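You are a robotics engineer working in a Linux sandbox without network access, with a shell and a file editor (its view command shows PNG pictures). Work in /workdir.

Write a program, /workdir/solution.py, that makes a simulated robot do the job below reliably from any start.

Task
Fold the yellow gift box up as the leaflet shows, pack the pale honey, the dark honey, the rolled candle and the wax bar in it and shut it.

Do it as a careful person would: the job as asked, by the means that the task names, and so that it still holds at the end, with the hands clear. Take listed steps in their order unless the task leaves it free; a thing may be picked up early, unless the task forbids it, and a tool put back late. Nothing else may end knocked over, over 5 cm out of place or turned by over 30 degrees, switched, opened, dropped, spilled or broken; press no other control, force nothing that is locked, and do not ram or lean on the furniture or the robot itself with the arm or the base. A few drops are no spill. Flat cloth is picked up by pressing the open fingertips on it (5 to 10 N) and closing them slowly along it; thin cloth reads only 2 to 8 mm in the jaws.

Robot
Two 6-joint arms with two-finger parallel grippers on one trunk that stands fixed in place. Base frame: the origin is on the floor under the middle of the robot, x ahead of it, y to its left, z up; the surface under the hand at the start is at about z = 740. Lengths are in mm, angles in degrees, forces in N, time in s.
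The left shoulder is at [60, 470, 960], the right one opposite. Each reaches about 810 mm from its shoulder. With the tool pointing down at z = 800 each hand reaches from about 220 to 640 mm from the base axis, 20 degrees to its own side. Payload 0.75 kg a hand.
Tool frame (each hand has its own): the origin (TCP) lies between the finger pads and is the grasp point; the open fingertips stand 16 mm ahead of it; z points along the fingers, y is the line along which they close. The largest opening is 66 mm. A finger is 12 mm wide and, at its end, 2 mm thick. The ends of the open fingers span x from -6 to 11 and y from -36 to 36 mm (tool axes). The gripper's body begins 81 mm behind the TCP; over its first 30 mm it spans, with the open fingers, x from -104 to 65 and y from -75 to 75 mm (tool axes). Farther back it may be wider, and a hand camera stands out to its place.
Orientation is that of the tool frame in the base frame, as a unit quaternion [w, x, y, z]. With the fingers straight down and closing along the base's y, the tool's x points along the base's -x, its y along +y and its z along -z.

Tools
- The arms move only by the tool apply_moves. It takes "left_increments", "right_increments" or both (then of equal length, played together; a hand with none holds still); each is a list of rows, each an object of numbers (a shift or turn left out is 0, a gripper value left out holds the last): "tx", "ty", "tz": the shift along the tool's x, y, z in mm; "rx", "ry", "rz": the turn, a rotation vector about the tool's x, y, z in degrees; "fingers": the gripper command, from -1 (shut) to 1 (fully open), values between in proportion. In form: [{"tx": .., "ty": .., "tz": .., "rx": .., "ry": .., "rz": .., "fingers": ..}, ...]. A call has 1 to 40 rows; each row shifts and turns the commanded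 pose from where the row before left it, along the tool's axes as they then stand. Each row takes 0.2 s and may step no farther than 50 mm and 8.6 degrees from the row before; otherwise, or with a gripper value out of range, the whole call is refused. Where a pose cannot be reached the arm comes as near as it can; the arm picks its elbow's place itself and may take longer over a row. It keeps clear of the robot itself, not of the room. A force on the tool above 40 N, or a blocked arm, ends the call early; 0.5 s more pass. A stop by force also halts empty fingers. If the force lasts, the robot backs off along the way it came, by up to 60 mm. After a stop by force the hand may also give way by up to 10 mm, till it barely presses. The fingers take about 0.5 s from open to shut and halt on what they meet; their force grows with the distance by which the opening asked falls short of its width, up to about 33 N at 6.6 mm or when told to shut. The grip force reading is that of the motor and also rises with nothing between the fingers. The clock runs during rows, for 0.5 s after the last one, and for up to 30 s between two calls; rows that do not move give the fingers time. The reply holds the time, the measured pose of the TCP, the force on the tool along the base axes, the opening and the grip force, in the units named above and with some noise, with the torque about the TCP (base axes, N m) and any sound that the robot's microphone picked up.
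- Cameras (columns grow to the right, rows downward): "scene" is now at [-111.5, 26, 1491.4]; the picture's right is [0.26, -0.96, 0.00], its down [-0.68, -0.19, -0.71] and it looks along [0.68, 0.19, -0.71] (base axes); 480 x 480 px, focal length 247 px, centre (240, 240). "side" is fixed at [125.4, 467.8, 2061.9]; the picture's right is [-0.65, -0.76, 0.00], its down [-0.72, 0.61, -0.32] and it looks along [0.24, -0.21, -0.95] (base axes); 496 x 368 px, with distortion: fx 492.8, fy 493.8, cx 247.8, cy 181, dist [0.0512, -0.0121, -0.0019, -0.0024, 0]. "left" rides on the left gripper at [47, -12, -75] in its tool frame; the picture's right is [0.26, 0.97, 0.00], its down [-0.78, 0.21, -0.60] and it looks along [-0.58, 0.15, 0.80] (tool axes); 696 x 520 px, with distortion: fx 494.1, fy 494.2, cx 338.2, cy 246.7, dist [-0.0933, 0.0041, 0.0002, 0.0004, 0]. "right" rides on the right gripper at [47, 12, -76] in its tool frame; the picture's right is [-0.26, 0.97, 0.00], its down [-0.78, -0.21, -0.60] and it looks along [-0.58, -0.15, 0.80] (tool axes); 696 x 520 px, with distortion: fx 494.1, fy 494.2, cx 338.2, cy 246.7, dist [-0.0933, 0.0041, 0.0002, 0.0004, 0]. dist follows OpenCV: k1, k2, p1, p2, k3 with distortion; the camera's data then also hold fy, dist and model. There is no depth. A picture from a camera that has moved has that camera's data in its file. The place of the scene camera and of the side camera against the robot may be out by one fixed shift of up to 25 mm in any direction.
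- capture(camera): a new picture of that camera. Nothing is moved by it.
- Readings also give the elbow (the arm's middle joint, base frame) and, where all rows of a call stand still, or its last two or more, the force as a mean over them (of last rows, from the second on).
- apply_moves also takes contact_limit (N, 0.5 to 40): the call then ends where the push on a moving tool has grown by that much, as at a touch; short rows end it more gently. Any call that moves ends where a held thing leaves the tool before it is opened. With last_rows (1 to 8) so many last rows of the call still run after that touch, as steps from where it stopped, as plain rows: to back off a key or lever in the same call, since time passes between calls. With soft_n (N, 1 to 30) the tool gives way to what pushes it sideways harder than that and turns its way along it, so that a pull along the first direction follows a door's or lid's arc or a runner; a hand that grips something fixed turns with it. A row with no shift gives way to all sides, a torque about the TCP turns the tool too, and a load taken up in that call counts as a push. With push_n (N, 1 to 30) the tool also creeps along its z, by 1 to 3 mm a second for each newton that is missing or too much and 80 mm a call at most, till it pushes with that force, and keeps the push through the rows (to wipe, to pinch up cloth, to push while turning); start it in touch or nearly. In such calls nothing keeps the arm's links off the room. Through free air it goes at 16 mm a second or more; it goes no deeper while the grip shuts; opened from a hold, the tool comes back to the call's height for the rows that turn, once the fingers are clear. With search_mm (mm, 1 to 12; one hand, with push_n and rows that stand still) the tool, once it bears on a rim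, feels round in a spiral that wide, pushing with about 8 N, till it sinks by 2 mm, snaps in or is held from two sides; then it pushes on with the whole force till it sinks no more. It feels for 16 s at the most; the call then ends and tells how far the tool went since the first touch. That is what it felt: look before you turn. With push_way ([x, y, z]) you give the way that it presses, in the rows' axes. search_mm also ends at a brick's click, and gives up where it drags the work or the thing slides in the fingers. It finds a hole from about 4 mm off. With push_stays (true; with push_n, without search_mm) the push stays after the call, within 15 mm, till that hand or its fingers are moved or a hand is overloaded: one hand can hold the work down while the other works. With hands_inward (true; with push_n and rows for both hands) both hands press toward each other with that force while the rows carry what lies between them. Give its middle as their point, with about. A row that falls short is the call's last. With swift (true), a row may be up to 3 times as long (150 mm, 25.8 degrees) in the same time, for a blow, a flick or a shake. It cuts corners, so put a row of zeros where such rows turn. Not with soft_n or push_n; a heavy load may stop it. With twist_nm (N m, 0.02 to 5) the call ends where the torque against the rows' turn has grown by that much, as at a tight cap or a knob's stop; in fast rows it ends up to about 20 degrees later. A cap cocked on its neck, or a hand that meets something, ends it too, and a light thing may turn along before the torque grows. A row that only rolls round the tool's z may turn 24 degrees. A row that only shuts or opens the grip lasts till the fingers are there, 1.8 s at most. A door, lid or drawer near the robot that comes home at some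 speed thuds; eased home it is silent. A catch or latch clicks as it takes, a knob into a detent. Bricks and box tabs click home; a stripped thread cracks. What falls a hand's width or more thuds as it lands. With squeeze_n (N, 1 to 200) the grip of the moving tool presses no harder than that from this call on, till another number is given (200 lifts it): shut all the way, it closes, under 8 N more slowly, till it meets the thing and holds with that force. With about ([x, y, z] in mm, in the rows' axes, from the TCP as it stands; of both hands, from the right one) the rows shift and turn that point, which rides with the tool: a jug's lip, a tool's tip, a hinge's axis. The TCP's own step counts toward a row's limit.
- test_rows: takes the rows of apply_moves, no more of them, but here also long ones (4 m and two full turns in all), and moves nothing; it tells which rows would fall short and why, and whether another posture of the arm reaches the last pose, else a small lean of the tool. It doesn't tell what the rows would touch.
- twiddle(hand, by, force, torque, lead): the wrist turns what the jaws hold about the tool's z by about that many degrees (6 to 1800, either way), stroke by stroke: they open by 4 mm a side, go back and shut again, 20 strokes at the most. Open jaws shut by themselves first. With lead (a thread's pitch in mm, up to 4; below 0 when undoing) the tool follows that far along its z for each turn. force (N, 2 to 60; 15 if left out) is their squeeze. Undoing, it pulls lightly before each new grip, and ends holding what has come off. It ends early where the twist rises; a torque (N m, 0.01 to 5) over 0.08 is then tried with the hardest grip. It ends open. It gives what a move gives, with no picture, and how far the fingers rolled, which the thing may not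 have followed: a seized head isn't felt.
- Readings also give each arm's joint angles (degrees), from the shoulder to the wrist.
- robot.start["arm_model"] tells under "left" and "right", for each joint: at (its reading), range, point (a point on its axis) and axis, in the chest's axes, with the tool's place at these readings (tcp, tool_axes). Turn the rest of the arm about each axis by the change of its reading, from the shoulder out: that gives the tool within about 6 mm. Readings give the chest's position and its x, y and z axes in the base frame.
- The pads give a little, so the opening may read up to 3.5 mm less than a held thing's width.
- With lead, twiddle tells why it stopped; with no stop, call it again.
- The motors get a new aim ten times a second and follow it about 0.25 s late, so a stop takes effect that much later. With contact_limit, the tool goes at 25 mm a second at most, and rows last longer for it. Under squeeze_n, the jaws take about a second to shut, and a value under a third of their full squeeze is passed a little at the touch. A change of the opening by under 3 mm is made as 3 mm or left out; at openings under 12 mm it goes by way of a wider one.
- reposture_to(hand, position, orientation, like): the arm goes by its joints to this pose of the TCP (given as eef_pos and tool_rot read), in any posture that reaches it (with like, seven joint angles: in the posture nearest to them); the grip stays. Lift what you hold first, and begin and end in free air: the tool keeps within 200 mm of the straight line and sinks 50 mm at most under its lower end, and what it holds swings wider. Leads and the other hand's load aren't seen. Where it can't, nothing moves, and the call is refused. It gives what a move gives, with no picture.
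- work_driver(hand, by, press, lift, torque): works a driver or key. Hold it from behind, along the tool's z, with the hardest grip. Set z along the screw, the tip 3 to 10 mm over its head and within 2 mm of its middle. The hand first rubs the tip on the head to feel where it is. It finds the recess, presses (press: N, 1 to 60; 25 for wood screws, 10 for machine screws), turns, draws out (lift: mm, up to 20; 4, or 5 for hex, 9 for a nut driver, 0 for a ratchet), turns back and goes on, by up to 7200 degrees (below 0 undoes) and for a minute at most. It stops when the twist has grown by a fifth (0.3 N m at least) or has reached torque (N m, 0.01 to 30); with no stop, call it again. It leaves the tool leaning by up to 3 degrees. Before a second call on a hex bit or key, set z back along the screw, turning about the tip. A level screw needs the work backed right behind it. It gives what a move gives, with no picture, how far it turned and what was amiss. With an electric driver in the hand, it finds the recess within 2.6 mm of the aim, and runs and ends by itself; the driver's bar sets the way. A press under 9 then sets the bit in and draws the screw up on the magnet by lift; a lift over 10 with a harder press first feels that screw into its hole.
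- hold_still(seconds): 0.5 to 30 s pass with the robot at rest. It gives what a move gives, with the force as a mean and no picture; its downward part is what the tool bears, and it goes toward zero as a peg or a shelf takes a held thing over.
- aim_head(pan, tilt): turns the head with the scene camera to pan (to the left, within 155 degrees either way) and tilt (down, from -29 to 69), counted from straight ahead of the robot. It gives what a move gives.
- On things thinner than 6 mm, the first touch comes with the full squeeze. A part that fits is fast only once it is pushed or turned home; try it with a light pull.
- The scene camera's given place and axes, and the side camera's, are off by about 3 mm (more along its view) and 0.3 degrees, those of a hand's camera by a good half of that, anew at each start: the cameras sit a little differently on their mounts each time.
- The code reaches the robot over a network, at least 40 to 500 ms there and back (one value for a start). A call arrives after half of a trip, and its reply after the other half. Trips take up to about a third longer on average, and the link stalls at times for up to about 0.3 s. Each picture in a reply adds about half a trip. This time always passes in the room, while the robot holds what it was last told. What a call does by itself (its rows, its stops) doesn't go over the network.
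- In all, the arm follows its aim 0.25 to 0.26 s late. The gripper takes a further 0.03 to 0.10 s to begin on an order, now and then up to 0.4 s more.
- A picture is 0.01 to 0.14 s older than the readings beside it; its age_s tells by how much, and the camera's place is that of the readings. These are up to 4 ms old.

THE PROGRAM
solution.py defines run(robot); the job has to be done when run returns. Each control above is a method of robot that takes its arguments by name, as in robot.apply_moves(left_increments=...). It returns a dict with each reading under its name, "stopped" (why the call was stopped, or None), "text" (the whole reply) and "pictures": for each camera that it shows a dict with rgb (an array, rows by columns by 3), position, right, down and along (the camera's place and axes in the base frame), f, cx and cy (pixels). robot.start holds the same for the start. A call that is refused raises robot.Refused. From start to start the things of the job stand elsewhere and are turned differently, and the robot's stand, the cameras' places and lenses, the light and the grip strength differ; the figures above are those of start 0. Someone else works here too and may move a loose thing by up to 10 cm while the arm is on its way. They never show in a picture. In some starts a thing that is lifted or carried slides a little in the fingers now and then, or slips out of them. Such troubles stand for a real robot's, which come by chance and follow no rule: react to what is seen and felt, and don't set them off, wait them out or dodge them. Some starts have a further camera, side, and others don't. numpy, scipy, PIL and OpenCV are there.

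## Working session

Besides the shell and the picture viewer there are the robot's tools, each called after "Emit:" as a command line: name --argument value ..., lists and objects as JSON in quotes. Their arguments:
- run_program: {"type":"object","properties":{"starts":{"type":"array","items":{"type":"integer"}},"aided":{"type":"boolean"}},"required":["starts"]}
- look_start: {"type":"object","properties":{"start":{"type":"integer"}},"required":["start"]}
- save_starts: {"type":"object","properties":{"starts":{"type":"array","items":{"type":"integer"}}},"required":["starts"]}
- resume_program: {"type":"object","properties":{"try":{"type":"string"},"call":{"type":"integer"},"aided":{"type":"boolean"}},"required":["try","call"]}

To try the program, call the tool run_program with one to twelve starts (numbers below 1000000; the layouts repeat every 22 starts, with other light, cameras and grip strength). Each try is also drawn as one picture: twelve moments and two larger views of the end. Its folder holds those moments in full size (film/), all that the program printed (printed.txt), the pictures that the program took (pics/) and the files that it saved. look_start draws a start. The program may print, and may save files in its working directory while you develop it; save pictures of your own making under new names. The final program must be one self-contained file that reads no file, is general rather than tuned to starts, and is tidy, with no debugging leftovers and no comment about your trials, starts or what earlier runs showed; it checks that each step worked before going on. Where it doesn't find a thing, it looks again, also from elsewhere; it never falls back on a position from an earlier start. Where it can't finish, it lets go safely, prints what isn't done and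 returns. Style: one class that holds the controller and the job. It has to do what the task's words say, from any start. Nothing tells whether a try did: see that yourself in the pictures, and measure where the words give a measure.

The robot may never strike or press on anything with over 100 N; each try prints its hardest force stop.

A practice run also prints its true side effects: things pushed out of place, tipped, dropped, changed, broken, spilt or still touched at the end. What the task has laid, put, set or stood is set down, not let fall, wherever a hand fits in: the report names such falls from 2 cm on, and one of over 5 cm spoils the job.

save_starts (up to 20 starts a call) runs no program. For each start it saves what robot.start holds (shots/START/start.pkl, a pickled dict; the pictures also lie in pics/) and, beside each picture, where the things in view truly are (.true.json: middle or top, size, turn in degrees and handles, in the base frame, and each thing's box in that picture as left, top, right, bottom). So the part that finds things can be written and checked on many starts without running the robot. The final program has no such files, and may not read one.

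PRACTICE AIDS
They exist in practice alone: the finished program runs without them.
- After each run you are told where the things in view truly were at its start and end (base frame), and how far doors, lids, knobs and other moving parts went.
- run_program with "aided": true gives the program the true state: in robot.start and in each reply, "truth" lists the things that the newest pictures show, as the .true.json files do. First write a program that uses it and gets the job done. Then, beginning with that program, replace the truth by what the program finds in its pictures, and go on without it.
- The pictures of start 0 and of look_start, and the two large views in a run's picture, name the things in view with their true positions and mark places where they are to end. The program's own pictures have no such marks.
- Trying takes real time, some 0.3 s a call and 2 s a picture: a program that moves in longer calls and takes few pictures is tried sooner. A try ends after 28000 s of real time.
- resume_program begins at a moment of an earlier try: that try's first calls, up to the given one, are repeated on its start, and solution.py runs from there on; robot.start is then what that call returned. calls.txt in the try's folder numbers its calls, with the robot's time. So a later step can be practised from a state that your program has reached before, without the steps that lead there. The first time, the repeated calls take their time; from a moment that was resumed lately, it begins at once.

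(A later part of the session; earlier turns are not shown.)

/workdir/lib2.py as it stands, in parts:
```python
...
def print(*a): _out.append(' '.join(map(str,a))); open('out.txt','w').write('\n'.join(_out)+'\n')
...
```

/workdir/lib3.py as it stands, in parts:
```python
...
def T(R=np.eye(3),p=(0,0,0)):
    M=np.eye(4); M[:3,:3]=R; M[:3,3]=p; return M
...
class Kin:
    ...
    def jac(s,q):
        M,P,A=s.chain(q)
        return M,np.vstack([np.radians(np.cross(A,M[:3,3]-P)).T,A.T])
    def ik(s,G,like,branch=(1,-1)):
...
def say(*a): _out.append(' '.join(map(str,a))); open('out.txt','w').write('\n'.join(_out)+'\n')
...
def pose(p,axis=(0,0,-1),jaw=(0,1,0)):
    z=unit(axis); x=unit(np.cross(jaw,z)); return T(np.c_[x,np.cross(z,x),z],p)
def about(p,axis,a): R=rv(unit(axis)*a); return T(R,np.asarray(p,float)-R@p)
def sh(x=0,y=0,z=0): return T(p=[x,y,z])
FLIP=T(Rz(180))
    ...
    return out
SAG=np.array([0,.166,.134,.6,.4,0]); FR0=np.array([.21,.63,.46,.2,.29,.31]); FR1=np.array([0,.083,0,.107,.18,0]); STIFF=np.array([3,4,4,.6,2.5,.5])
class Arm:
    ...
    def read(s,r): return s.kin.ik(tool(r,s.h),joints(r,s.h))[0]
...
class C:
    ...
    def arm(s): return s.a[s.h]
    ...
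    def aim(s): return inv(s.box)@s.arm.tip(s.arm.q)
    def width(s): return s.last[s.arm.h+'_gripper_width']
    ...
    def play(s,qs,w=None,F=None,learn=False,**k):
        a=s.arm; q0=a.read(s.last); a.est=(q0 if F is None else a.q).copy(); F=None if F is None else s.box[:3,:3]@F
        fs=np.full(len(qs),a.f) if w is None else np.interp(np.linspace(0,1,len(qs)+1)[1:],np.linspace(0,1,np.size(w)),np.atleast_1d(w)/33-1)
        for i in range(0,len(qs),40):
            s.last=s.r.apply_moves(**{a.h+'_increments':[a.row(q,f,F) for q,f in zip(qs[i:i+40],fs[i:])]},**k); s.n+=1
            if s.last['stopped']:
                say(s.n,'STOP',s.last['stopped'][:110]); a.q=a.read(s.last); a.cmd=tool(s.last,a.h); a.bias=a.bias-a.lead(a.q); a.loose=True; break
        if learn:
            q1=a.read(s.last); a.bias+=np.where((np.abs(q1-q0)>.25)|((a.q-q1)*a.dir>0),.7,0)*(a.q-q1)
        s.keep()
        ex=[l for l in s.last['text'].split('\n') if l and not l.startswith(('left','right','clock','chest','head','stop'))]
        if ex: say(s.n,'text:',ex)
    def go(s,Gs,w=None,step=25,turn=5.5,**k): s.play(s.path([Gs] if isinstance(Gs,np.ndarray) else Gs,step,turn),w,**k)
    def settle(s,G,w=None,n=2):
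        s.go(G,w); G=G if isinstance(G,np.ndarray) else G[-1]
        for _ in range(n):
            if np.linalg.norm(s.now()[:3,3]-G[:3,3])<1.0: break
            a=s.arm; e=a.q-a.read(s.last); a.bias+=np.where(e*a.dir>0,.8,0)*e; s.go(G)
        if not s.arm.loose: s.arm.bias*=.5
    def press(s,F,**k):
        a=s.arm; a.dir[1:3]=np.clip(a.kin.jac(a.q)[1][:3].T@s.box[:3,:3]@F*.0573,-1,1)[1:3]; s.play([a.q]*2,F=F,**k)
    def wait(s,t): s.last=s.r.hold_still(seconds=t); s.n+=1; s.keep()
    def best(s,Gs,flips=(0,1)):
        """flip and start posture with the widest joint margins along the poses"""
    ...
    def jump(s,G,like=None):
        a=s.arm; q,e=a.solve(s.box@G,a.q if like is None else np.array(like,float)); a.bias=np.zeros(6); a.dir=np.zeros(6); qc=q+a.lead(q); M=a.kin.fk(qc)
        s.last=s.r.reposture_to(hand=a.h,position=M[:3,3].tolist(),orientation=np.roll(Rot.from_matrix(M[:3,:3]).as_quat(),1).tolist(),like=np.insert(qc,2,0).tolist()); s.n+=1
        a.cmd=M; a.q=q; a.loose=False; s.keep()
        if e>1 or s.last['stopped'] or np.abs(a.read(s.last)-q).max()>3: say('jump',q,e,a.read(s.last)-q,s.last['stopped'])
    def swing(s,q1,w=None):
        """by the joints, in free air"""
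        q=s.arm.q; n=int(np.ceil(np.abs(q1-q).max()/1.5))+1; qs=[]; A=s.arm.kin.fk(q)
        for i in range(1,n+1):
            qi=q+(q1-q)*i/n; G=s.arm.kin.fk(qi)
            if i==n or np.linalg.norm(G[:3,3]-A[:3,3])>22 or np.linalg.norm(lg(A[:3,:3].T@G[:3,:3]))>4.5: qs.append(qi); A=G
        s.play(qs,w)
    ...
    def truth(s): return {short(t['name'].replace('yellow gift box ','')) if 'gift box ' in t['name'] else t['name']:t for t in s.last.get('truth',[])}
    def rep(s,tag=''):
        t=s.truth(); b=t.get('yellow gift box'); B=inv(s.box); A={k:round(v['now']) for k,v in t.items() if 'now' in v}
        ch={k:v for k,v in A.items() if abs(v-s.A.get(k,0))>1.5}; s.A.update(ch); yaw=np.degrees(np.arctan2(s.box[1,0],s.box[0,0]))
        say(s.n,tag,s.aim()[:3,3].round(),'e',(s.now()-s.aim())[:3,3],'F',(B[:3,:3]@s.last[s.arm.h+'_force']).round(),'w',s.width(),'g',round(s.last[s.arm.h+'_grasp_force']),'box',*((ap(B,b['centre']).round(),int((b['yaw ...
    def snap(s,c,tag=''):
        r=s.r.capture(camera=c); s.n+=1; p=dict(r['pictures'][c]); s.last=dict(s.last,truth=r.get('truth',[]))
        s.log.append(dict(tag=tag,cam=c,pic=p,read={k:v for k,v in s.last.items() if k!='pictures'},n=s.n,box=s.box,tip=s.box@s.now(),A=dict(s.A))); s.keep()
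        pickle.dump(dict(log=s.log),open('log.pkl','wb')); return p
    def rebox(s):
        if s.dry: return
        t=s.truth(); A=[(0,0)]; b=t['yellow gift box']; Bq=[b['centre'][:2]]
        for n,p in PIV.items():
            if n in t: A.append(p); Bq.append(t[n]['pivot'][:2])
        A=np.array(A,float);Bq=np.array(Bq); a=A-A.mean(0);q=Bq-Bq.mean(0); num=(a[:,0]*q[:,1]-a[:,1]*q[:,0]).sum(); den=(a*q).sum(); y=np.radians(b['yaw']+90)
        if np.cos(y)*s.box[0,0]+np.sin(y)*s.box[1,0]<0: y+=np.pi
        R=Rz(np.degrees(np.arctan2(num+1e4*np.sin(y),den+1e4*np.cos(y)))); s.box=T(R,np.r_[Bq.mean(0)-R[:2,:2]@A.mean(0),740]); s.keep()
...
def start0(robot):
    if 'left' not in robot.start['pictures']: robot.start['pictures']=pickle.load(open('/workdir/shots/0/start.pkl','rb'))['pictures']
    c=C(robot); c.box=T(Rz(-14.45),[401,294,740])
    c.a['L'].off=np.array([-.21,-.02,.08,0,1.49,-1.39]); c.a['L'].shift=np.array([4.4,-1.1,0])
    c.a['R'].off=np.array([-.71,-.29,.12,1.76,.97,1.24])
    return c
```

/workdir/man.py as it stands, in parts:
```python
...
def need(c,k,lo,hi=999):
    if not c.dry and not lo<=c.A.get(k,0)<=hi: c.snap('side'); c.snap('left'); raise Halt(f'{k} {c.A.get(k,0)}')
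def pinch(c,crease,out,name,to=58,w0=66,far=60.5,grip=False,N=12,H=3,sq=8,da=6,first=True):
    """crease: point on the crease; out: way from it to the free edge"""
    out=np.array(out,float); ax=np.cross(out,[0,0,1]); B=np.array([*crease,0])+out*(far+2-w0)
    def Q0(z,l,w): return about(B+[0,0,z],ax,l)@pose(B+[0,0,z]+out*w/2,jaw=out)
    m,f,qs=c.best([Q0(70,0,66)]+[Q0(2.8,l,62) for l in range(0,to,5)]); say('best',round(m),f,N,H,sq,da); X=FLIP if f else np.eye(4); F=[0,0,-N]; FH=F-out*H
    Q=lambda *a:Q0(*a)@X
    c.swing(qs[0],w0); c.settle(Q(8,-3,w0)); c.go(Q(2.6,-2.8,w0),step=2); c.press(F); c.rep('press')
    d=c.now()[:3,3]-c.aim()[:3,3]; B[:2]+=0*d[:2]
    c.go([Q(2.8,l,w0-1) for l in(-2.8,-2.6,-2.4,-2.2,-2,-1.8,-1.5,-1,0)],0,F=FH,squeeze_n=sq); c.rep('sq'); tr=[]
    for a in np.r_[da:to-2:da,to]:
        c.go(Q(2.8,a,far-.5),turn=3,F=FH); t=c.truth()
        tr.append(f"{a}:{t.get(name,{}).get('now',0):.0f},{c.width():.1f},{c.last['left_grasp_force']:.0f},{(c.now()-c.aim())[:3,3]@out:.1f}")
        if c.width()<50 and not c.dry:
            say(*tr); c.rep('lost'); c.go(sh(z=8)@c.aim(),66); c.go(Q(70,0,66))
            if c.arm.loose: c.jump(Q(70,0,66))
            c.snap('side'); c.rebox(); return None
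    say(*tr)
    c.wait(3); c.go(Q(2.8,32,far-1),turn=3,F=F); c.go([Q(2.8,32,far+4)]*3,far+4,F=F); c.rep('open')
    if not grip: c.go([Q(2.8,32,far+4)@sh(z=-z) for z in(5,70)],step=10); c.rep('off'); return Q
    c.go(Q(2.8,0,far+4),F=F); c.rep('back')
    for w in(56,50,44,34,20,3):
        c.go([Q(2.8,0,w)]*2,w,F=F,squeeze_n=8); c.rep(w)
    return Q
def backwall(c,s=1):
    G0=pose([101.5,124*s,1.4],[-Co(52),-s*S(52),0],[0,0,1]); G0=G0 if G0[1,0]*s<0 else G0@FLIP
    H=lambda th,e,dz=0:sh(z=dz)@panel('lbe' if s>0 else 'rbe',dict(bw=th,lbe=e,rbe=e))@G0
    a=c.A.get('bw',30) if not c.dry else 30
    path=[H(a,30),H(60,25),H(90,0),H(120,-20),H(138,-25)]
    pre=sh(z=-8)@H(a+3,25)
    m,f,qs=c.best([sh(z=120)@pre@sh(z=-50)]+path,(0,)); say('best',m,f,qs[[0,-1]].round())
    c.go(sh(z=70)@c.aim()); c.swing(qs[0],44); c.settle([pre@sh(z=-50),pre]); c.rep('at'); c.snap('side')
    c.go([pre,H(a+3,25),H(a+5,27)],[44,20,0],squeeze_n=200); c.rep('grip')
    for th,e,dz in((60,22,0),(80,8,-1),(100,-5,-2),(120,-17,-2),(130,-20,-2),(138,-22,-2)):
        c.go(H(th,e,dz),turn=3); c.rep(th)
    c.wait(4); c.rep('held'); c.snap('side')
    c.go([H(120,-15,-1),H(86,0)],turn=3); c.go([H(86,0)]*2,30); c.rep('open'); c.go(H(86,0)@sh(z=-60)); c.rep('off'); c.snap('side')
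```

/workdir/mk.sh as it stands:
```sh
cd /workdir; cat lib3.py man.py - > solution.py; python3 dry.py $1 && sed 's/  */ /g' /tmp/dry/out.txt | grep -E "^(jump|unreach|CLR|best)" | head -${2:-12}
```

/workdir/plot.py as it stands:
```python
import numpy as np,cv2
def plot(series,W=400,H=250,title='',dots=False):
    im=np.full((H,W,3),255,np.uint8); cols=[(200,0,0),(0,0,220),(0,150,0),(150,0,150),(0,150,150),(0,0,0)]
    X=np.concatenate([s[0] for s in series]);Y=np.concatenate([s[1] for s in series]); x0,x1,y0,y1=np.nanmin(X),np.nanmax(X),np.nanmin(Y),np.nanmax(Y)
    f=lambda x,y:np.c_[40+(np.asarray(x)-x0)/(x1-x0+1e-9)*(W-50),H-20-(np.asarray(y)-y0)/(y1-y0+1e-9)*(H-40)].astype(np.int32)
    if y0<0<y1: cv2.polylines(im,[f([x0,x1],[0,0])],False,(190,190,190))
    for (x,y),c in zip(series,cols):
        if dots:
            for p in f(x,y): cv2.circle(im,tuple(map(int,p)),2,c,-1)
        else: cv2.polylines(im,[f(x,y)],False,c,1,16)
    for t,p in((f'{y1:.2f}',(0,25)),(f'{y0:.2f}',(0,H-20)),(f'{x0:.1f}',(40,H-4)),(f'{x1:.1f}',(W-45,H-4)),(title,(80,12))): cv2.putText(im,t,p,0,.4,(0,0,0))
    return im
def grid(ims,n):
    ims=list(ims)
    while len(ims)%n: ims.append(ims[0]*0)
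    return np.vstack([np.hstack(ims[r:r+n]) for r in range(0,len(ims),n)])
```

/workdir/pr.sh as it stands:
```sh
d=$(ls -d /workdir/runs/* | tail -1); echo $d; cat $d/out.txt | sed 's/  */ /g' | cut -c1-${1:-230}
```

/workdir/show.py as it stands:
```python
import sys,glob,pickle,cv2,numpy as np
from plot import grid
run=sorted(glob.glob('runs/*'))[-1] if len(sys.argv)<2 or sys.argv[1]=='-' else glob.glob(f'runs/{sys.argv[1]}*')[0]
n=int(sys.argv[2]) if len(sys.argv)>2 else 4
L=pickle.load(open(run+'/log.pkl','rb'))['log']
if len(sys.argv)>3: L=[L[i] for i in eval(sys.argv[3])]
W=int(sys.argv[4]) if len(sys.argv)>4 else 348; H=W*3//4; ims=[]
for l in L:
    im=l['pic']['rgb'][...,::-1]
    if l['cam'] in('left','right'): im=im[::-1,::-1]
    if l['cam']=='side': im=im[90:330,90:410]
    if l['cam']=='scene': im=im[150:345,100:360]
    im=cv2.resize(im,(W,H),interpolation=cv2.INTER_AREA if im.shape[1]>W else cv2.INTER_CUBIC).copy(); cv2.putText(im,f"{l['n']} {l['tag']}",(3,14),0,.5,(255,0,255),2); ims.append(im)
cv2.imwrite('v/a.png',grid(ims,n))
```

```bash
cd /workdir; cat > t7.py <<'E'
from lib3 import *
R=pickle.load(open('runs/005_start0/rec.pkl','rb')); st=pickle.load(open('shots/0/start.pkl','rb')); kin=Kin(st,'left'); np.set_printoptions(precision=2)
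for r in R[8:36]:
    qc,qm,F,Mo,G=r['left']; qm=kin.ik(G,qm)[0]; Jm=kin.jac(qm)[1]; t=Jm[:3].T@F*.0573; t2=Jm[3:].T@Mo
    print(*[f'{qc[j]:.2f} {qm[j]:.2f} {qc[j]-qm[j]:5.2f} {t[j]:5.1f} {t2[j]:5.2f} |' for j in(1,2)],np.array(F))
E
python3 t7.py
```

```text
10.75 12.05 -1.31   1.9 -0.07 | 118.76 118.96 -0.20   0.9 -0.07 | [ 1.  -1.4 -4.9]
10.35 11.60 -1.26   1.7  0.19 | 118.36 118.61 -0.25   1.0  0.19 | [ 0.8 -0.4 -4.3]
9.95 11.06 -1.12   2.2  0.04 | 117.96 118.42 -0.46   1.3  0.04 | [ 0.6 -0.7 -5.4]
10.35 11.07 -0.72   1.4  0.05 | 118.36 118.43 -0.06   0.9  0.05 | [ 0.  -0.9 -3.5]
10.75 11.08 -0.33  -0.5  0.18 | 118.76 118.55  0.21  -2.0  0.18 | [ 4.1 -3.5  0. ]
11.15 11.08  0.07  -0.9  0.27 | 119.16 119.01  0.15  -1.8  0.27 | [ 3.4 -1.6  1.3]
11.55 11.05  0.49  -0.9  0.05 | 119.56 119.29  0.28  -1.1  0.05 | [ 1.3 -1.1  1.7]
11.95 11.18  0.76  -1.1  0.16 | 119.96 119.61  0.36  -0.8  0.16 | [0.4 0.4 2.6]
12.35 11.58  0.77  -1.9  0.19 | 120.36 120.05  0.32  -1.5  0.19 | [ 0.  -0.8  4.5]
12.75 12.02  0.73  -1.2 -0.00 | 120.76 120.32  0.44  -0.9 -0.00 | [0.3 0.1 2.9]
13.15 12.29  0.86  -2.0  0.22 | 121.16 121.02  0.14  -1.7  0.22 | [ 0.7 -0.7  4.6]
13.55 12.80  0.75  -1.1 -0.01 | 121.56 121.38  0.18  -0.7 -0.01 | [-0.3 -0.1  2.8]
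13.95 13.20  0.74  -1.6  0.18 | 121.96 121.66  0.30  -1.4  0.18 | [ 0.8 -0.4  3.7]
14.35 13.49  0.86  -1.3  0.04 | 122.36 122.14  0.22  -1.1  0.04 | [1.1 0.3 3. ]
13.95 13.55  0.40  -1.1  0.14 | 122.76 122.49  0.27  -1.2  0.14 | [ 1.7 -0.2  2.2]
13.55 13.46  0.09  -0.1 -0.07 | 123.16 123.04  0.13  -1.0 -0.07 | [ 2.4 -1.5 -0.6]
13.15 13.48 -0.34  -0.2 -0.19 | 123.56 123.12  0.44  -1.5 -0.19 | [ 4.2 -1.3 -0.8]
12.75 13.49 -0.75   0.5  0.00 | 123.96 123.83  0.13  -1.1  0.00 | [ 3.9 -1.8 -2.7]
12.35 13.49 -1.14   0.6 -0.11 | 124.36 124.14  0.23  -1.8 -0.11 | [ 5.8 -3.3 -3.8]
11.95 13.23 -1.28   0.7 -0.23 | 124.76 124.29  0.47  -1.8 -0.23 | [ 6.5 -3.2 -4.4]
11.55 12.78 -1.24   0.4 -0.14 | 125.16 124.78  0.39  -2.2 -0.14 | [ 7.2 -3.1 -3.8]
11.15 12.36 -1.21   0.8 -0.10 | 125.56 125.16  0.40  -1.8 -0.10 | [ 6.5 -3.1 -4.5]
10.75 12.01 -1.26   0.8 -0.20 | 125.96 125.42  0.54  -1.9 -0.20 | [ 7.  -3.2 -4.8]
10.35 11.65 -1.30   1.1 -0.20 | 126.36 125.79  0.57  -1.2 -0.20 | [ 5.3 -3.2 -5.1]
9.95 11.11 -1.17   0.7 -0.04 | 126.76 126.47  0.29  -1.7 -0.04 | [ 6.6 -2.4 -4.3]
10.35 11.09 -0.75   1.2 -0.03 | 126.36 126.51 -0.14   0.1 -0.03 | [ 1.8 -1.2 -4.1]
10.75 11.07 -0.33   1.3 -0.17 | 125.96 126.18 -0.22   1.9 -0.17 | [-2.5  1.7 -2.5]
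11.15 11.09  0.06   0.4  0.22 | 125.56 125.98 -0.41   1.0  0.22 | [-2.1  0.8 -0.3]
```

```bash
cd /workdir; python3 - <<'E'
s=open('lib3.py').read()
s=s.replace("STIFF=np.array([3,4,4,.6,2.5,.5])","STIFF=np.array([2.5,4.2,7,.8,2.5,.5])").replace("np.atleast_1d(w)/33-1)","np.minimum(np.atleast_1d(w)/33-1,1))")
open('lib3.py','w').write(s)
s=open('man.py').read()
a=s.index("def pinch"); b=s.index("def backwall")
s=s[:a]+'''def pinch(c,crease,out,name,tos=(20,56),far=60.5,grip=False,N=13,H=1,sq=7,da=6):
    """crease: point on the crease; out: way from it to the free edge"""
    out=np.array(out,float); ax=np.cross(out,[0,0,1]); B=np.array([*crease,0])+out*(far+2-66)
    def Q0(z,l,w): return about(B+[0,0,z],ax,l)@pose(B+[0,0,z]+out*w/2,jaw=out)
    m,f,qs=c.best([Q0(70,0,66)]+[Q0(2.8,l,62) for l in range(0,max(tos),5)]); say('best',round(m),f); X=FLIP if f else np.eye(4); F=[0,0,-N]; FH=F-out*H
    Q=lambda *a:Q0(*a)@X
    c.swing(qs[0],66); c.settle(Q(8,-3,66)); c.go(Q(2.6,-2.8,66),step=2); c.press(F); c.rep('press')
    for to in tos:
        c.go([Q(2.8,l,65) for l in(-2.8,-2.6,-2.4,-2.2,-2,-1.8,-1.5,-1)],0,F=FH,squeeze_n=sq); c.rep('sq'); tr=[]; w=min(c.width(),64) if not c.dry else 60
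        for a in np.r_[da:to-2:da,to]:
            c.go(Q(2.8,a,w),turn=3,F=FH); t=c.truth()
            tr.append(f"{a}:{t.get(name,{}).get('now',0):.0f},{c.width():.1f},{c.last['left_grasp_force']:.0f},{c.last['left_force'][2]:.0f}")
            if c.width()<w-12 and not c.dry:
                say(*tr); c.rep('lost'); c.go(sh(z=8)@c.aim(),66); c.go(Q(70,0,66))
                if c.arm.loose: c.jump(Q(70,0,66))
                c.snap('side'); c.rebox(); return None
        say(*tr); c.wait(3); a=to*.5; c.go(Q(2.8,a,w),turn=3,F=F); c.go([Q(2.8,a,66)]*3,66,F=F); c.rep('open')
        if to!=tos[-1] or grip: c.go(Q(2.8,-2.5,66),turn=3,F=F); c.rep('back')
    if not grip: c.go([Q(2.8,a,66)@sh(z=-z) for z in(5,70)],step=10); c.rep('off'); return Q
    for w in(56,50,44,34,20,3):
        c.go([Q(2.8,-2.5,w)]*3,w,F=F,squeeze_n=10); c.rep(w)
    return Q
'''+s[b:]
open('man.py','w').write(s)
E
./mk.sh <<'E'
def job(robot):
    c=start0(robot); c.jump(c.aim())
    for y in(-102,-102,-102):
        if pinch(c,(56.5,y),(1,0,0),'bw') is not None: break
    c.snap('side'); c.rep(); need(c,'bw',20); c.rebox()
    for k in range(3):
        if pinch(c,(-56.5,-40),(-1,0,0),'fw',far=63,grip=True) is not None: break
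    c.snap('side'); c.rep()
E
```

```text
dry ok 64
best 16 0
best 18 0
```

Emit:
resume_program --try "026_start0" --call 1 --aided true

```text
start 0: the program ran to its end; ended at 65 s after 43 calls; force stops 0; side effects: none; picture: runs/031_start0/film.png
truly, at the start (base frame, mm): yellow gift box middle [401.0, 294.0, 741.0], turned -104.0 degrees; pale honey middle [479.0, -148.0, 767.0], turned 146.0 degrees; yellow gift box inside top [405.0, 293.0, 743.0], turned -104.0 degrees; dark honey middle [413.0, -103.0, 767.0], turned 146.0 degrees; rolled candle middle [536.0, -65.0, 765.0], turned 146.0 degrees; wax bar middle [469.0, -20.0, 758.0], turned -124.0 degrees; yellow gift box right outer wall middle [370.0, 173.0, 741.0], turned to -0.0 degrees (shut 90.0, open 0.0); yellow gift box right front ear middle [288.0, 204.0, 741.0], turned to -0.0 degrees (shut 90.0, open 0.0); honey gift fittings board middle [474.0, -84.0, 744.0], turned 146.0 degrees; yellow gift box right wall top middle [361.0, 139.0, 741.0], turned to 0.0 degrees (shut 90.0, open 0.0); yellow gift box front wall middle [316.0, 316.0, 741.0], turned to 0.0 degrees (shut 90.0, open 0.0); yellow gift box right back ear middle [456.0, 161.0, 741.0], turned to 0.0 degrees (shut 90.0, open 0.0); yellow gift box right inner wall middle [353.0, 106.0, 741.0], turned to 0.0 degrees (shut 90.0, open 0.0); yellow gift box back wall middle [486.0, 272.0, 741.0], turned to -0.0 degrees (shut 90.0, open 0.0); yellow gift box left front ear middle [345.0, 427.0, 741.0], turned to -0.0 degrees (shut 90.0, open 0.0); yellow gift box left outer wall middle [432.0, 415.0, 741.0], turned to -0.0 degrees (shut 90.0, open 0.0)
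truly, at the end (base frame, mm): yellow gift box middle [385.0, 296.0, 741.0], turned -104.0 degrees; pale honey middle [479.0, -148.0, 767.0], turned 146.0 degrees; yellow gift box inside top [388.0, 295.0, 743.0], turned -104.0 degrees; dark honey middle [413.0, -103.0, 767.0], turned 146.0 degrees; rolled candle middle [536.0, -65.0, 765.0], turned 146.0 degrees; wax bar middle [469.0, -20.0, 758.0], turned -124.0 degrees; yellow gift box right back ear middle [440.0, 164.0, 742.0], turned to 0.3 degrees (shut 90.0, open 0.0); yellow gift box right lid wing middle [528.0, 151.0, 742.0], turned to 0.5 degrees (shut 90.0, open 0.0); yellow gift box right outer wall middle [354.0, 175.0, 741.0], turned to -0.0 degrees (shut 90.0, open 0.0); yellow gift box right wall top middle [345.0, 141.0, 742.0], turned to 0.1 degrees (shut 90.0, open 0.0); yellow gift box back wall middle [470.0, 275.0, 742.0], turned to 0.3 degrees (shut 90.0, open 0.0); yellow gift box right inner wall middle [337.0, 108.0, 742.0], turned to 0.0 degrees (shut 90.0, open 0.0); yellow gift box lid middle [554.0, 253.0, 742.0], turned to -0.5 degrees (shut 90.0, open 0.0); yellow gift box right front ear middle [272.0, 206.0, 742.0], turned to 0.0 degrees (shut 90.0, open 0.0); yellow gift box tuck flap middle [634.0, 233.0, 742.0], turned to 0.2 degrees (shut 90.0, open 0.0); yellow gift box front wall middle [300.0, 318.0, 742.0], turned to 0.0 degrees (shut 90.0, open 0.0)
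truly, parts that move: yellow gift box right outer wall turns from 90 (shut) to 0 (open) degrees: -0 at the start, -0 to -0 on the way, -0 at the end; yellow gift box right front ear turns from 90 (shut) to 0 (open) degrees: -0 at the start, -0 to -0 on the way, 0 at the end; yellow gift box right wall top turns from 90 (shut) to 0 (open) degrees: 0 at the start, 0 to 0.1 on the way, 0.1 at the end; yellow gift box front wall turns from 90 (shut) to 0 (open) degrees: 0 at the start, 0 to 0 on the way, 0 at the end; yellow gift box right back ear turns from 90 (shut) to 0 (open) degrees: 0 at the start, 0 to 7.7 on the way, 0.3 at the end; yellow gift box right inner wall turns from 90 (shut) to 0 (open) degrees: 0 at the start, 0 to 0 on the way, 0 at the end; yellow gift box back wall turns from 90 (shut) to 0 (open) degrees: -0 at the start, -0 to 13.9 on the way, 0.3 at the end; yellow gift box left front ear turns from 90 (shut) to 0 (open) degrees: -0 at the start, -0 to -0 on the way, -0 at the end
```

```bash
cd /workdir; ./pr.sh 260; python3 show.py - 3
```

```text
/workdir/runs/031_start0
best 16 0
7 press [ 86. -102. 1.] e [-0.2 0. 0. ] F [ 5. -1. 16.] w 65.7 g 0 box [ 0. -0. 1.] 0 0 
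8 sq [ 85. -102. 2.] e [ 0.1 0.3 -0.5] F [12. -3. 8.] w 62.6 g 6 box [-1. -0. 2.] 0 0 
6:8,62.5,5,8 12:13,62.3,5,7 20:0,33.1,0,1
11 lost [ 82. -102. 14.] e [-6.6 0.4 -4.6] F [ 3. -0. 1.] w 33.1 g 0 box [ 1. -2. 1.] 1 0 
best 16 0
20 press [ 86. -102. 1.] e [ 0.2 -0.4 0.3] F [ 2. -0. 13.] w 65.5 g 0 box [ 0. -0. 2.] 0 0 
21 sq [ 85. -102. 2.] e [ 0.6 0.1 -0.3] F [12. -4. 8.] w 60.1 g 6 box [-1. 0. 2.] 0 0 bw=2
6:8,59.9,5,8 12:12,59.8,5,9 20:0,25.9,0,0
24 lost [ 81. -102. 13.] e [-5.8 0.2 -4.3] F [ 1. -0. 0.] w 25.9 g 0 box [-1. -1. 2.] 0 0 bw=0
best 16 0
33 press [ 86. -102. 1.] e [0.5 0.4 0. ] F [ 4. -2. 15.] w 65.2 g 0 box [0. 0. 2.] 0 0 
34 sq [ 85. -102. 2.] e [ 0.7 0.7 -0.3] F [12. -4. 7.] w 62.1 g 7 box [0. 0. 2.] 0 0 
6:9,61.9,6,7 12:14,61.7,5,8 20:1,41.8,0,0
37 lost [ 82. -102. 13.] e [-4.4 -0.1 -2.9] F [ 2. -2. 0.] w 41.8 g 0 box [-0. -2. 1.] 1 0 
41 [ 91. -101. 70.] e [ 0.4 -1.5 -0.3] F [-8. 3. 1.] w 65.7 g 0 box [ 0. -0. 1.] 0 0 
HALT bw 0
```

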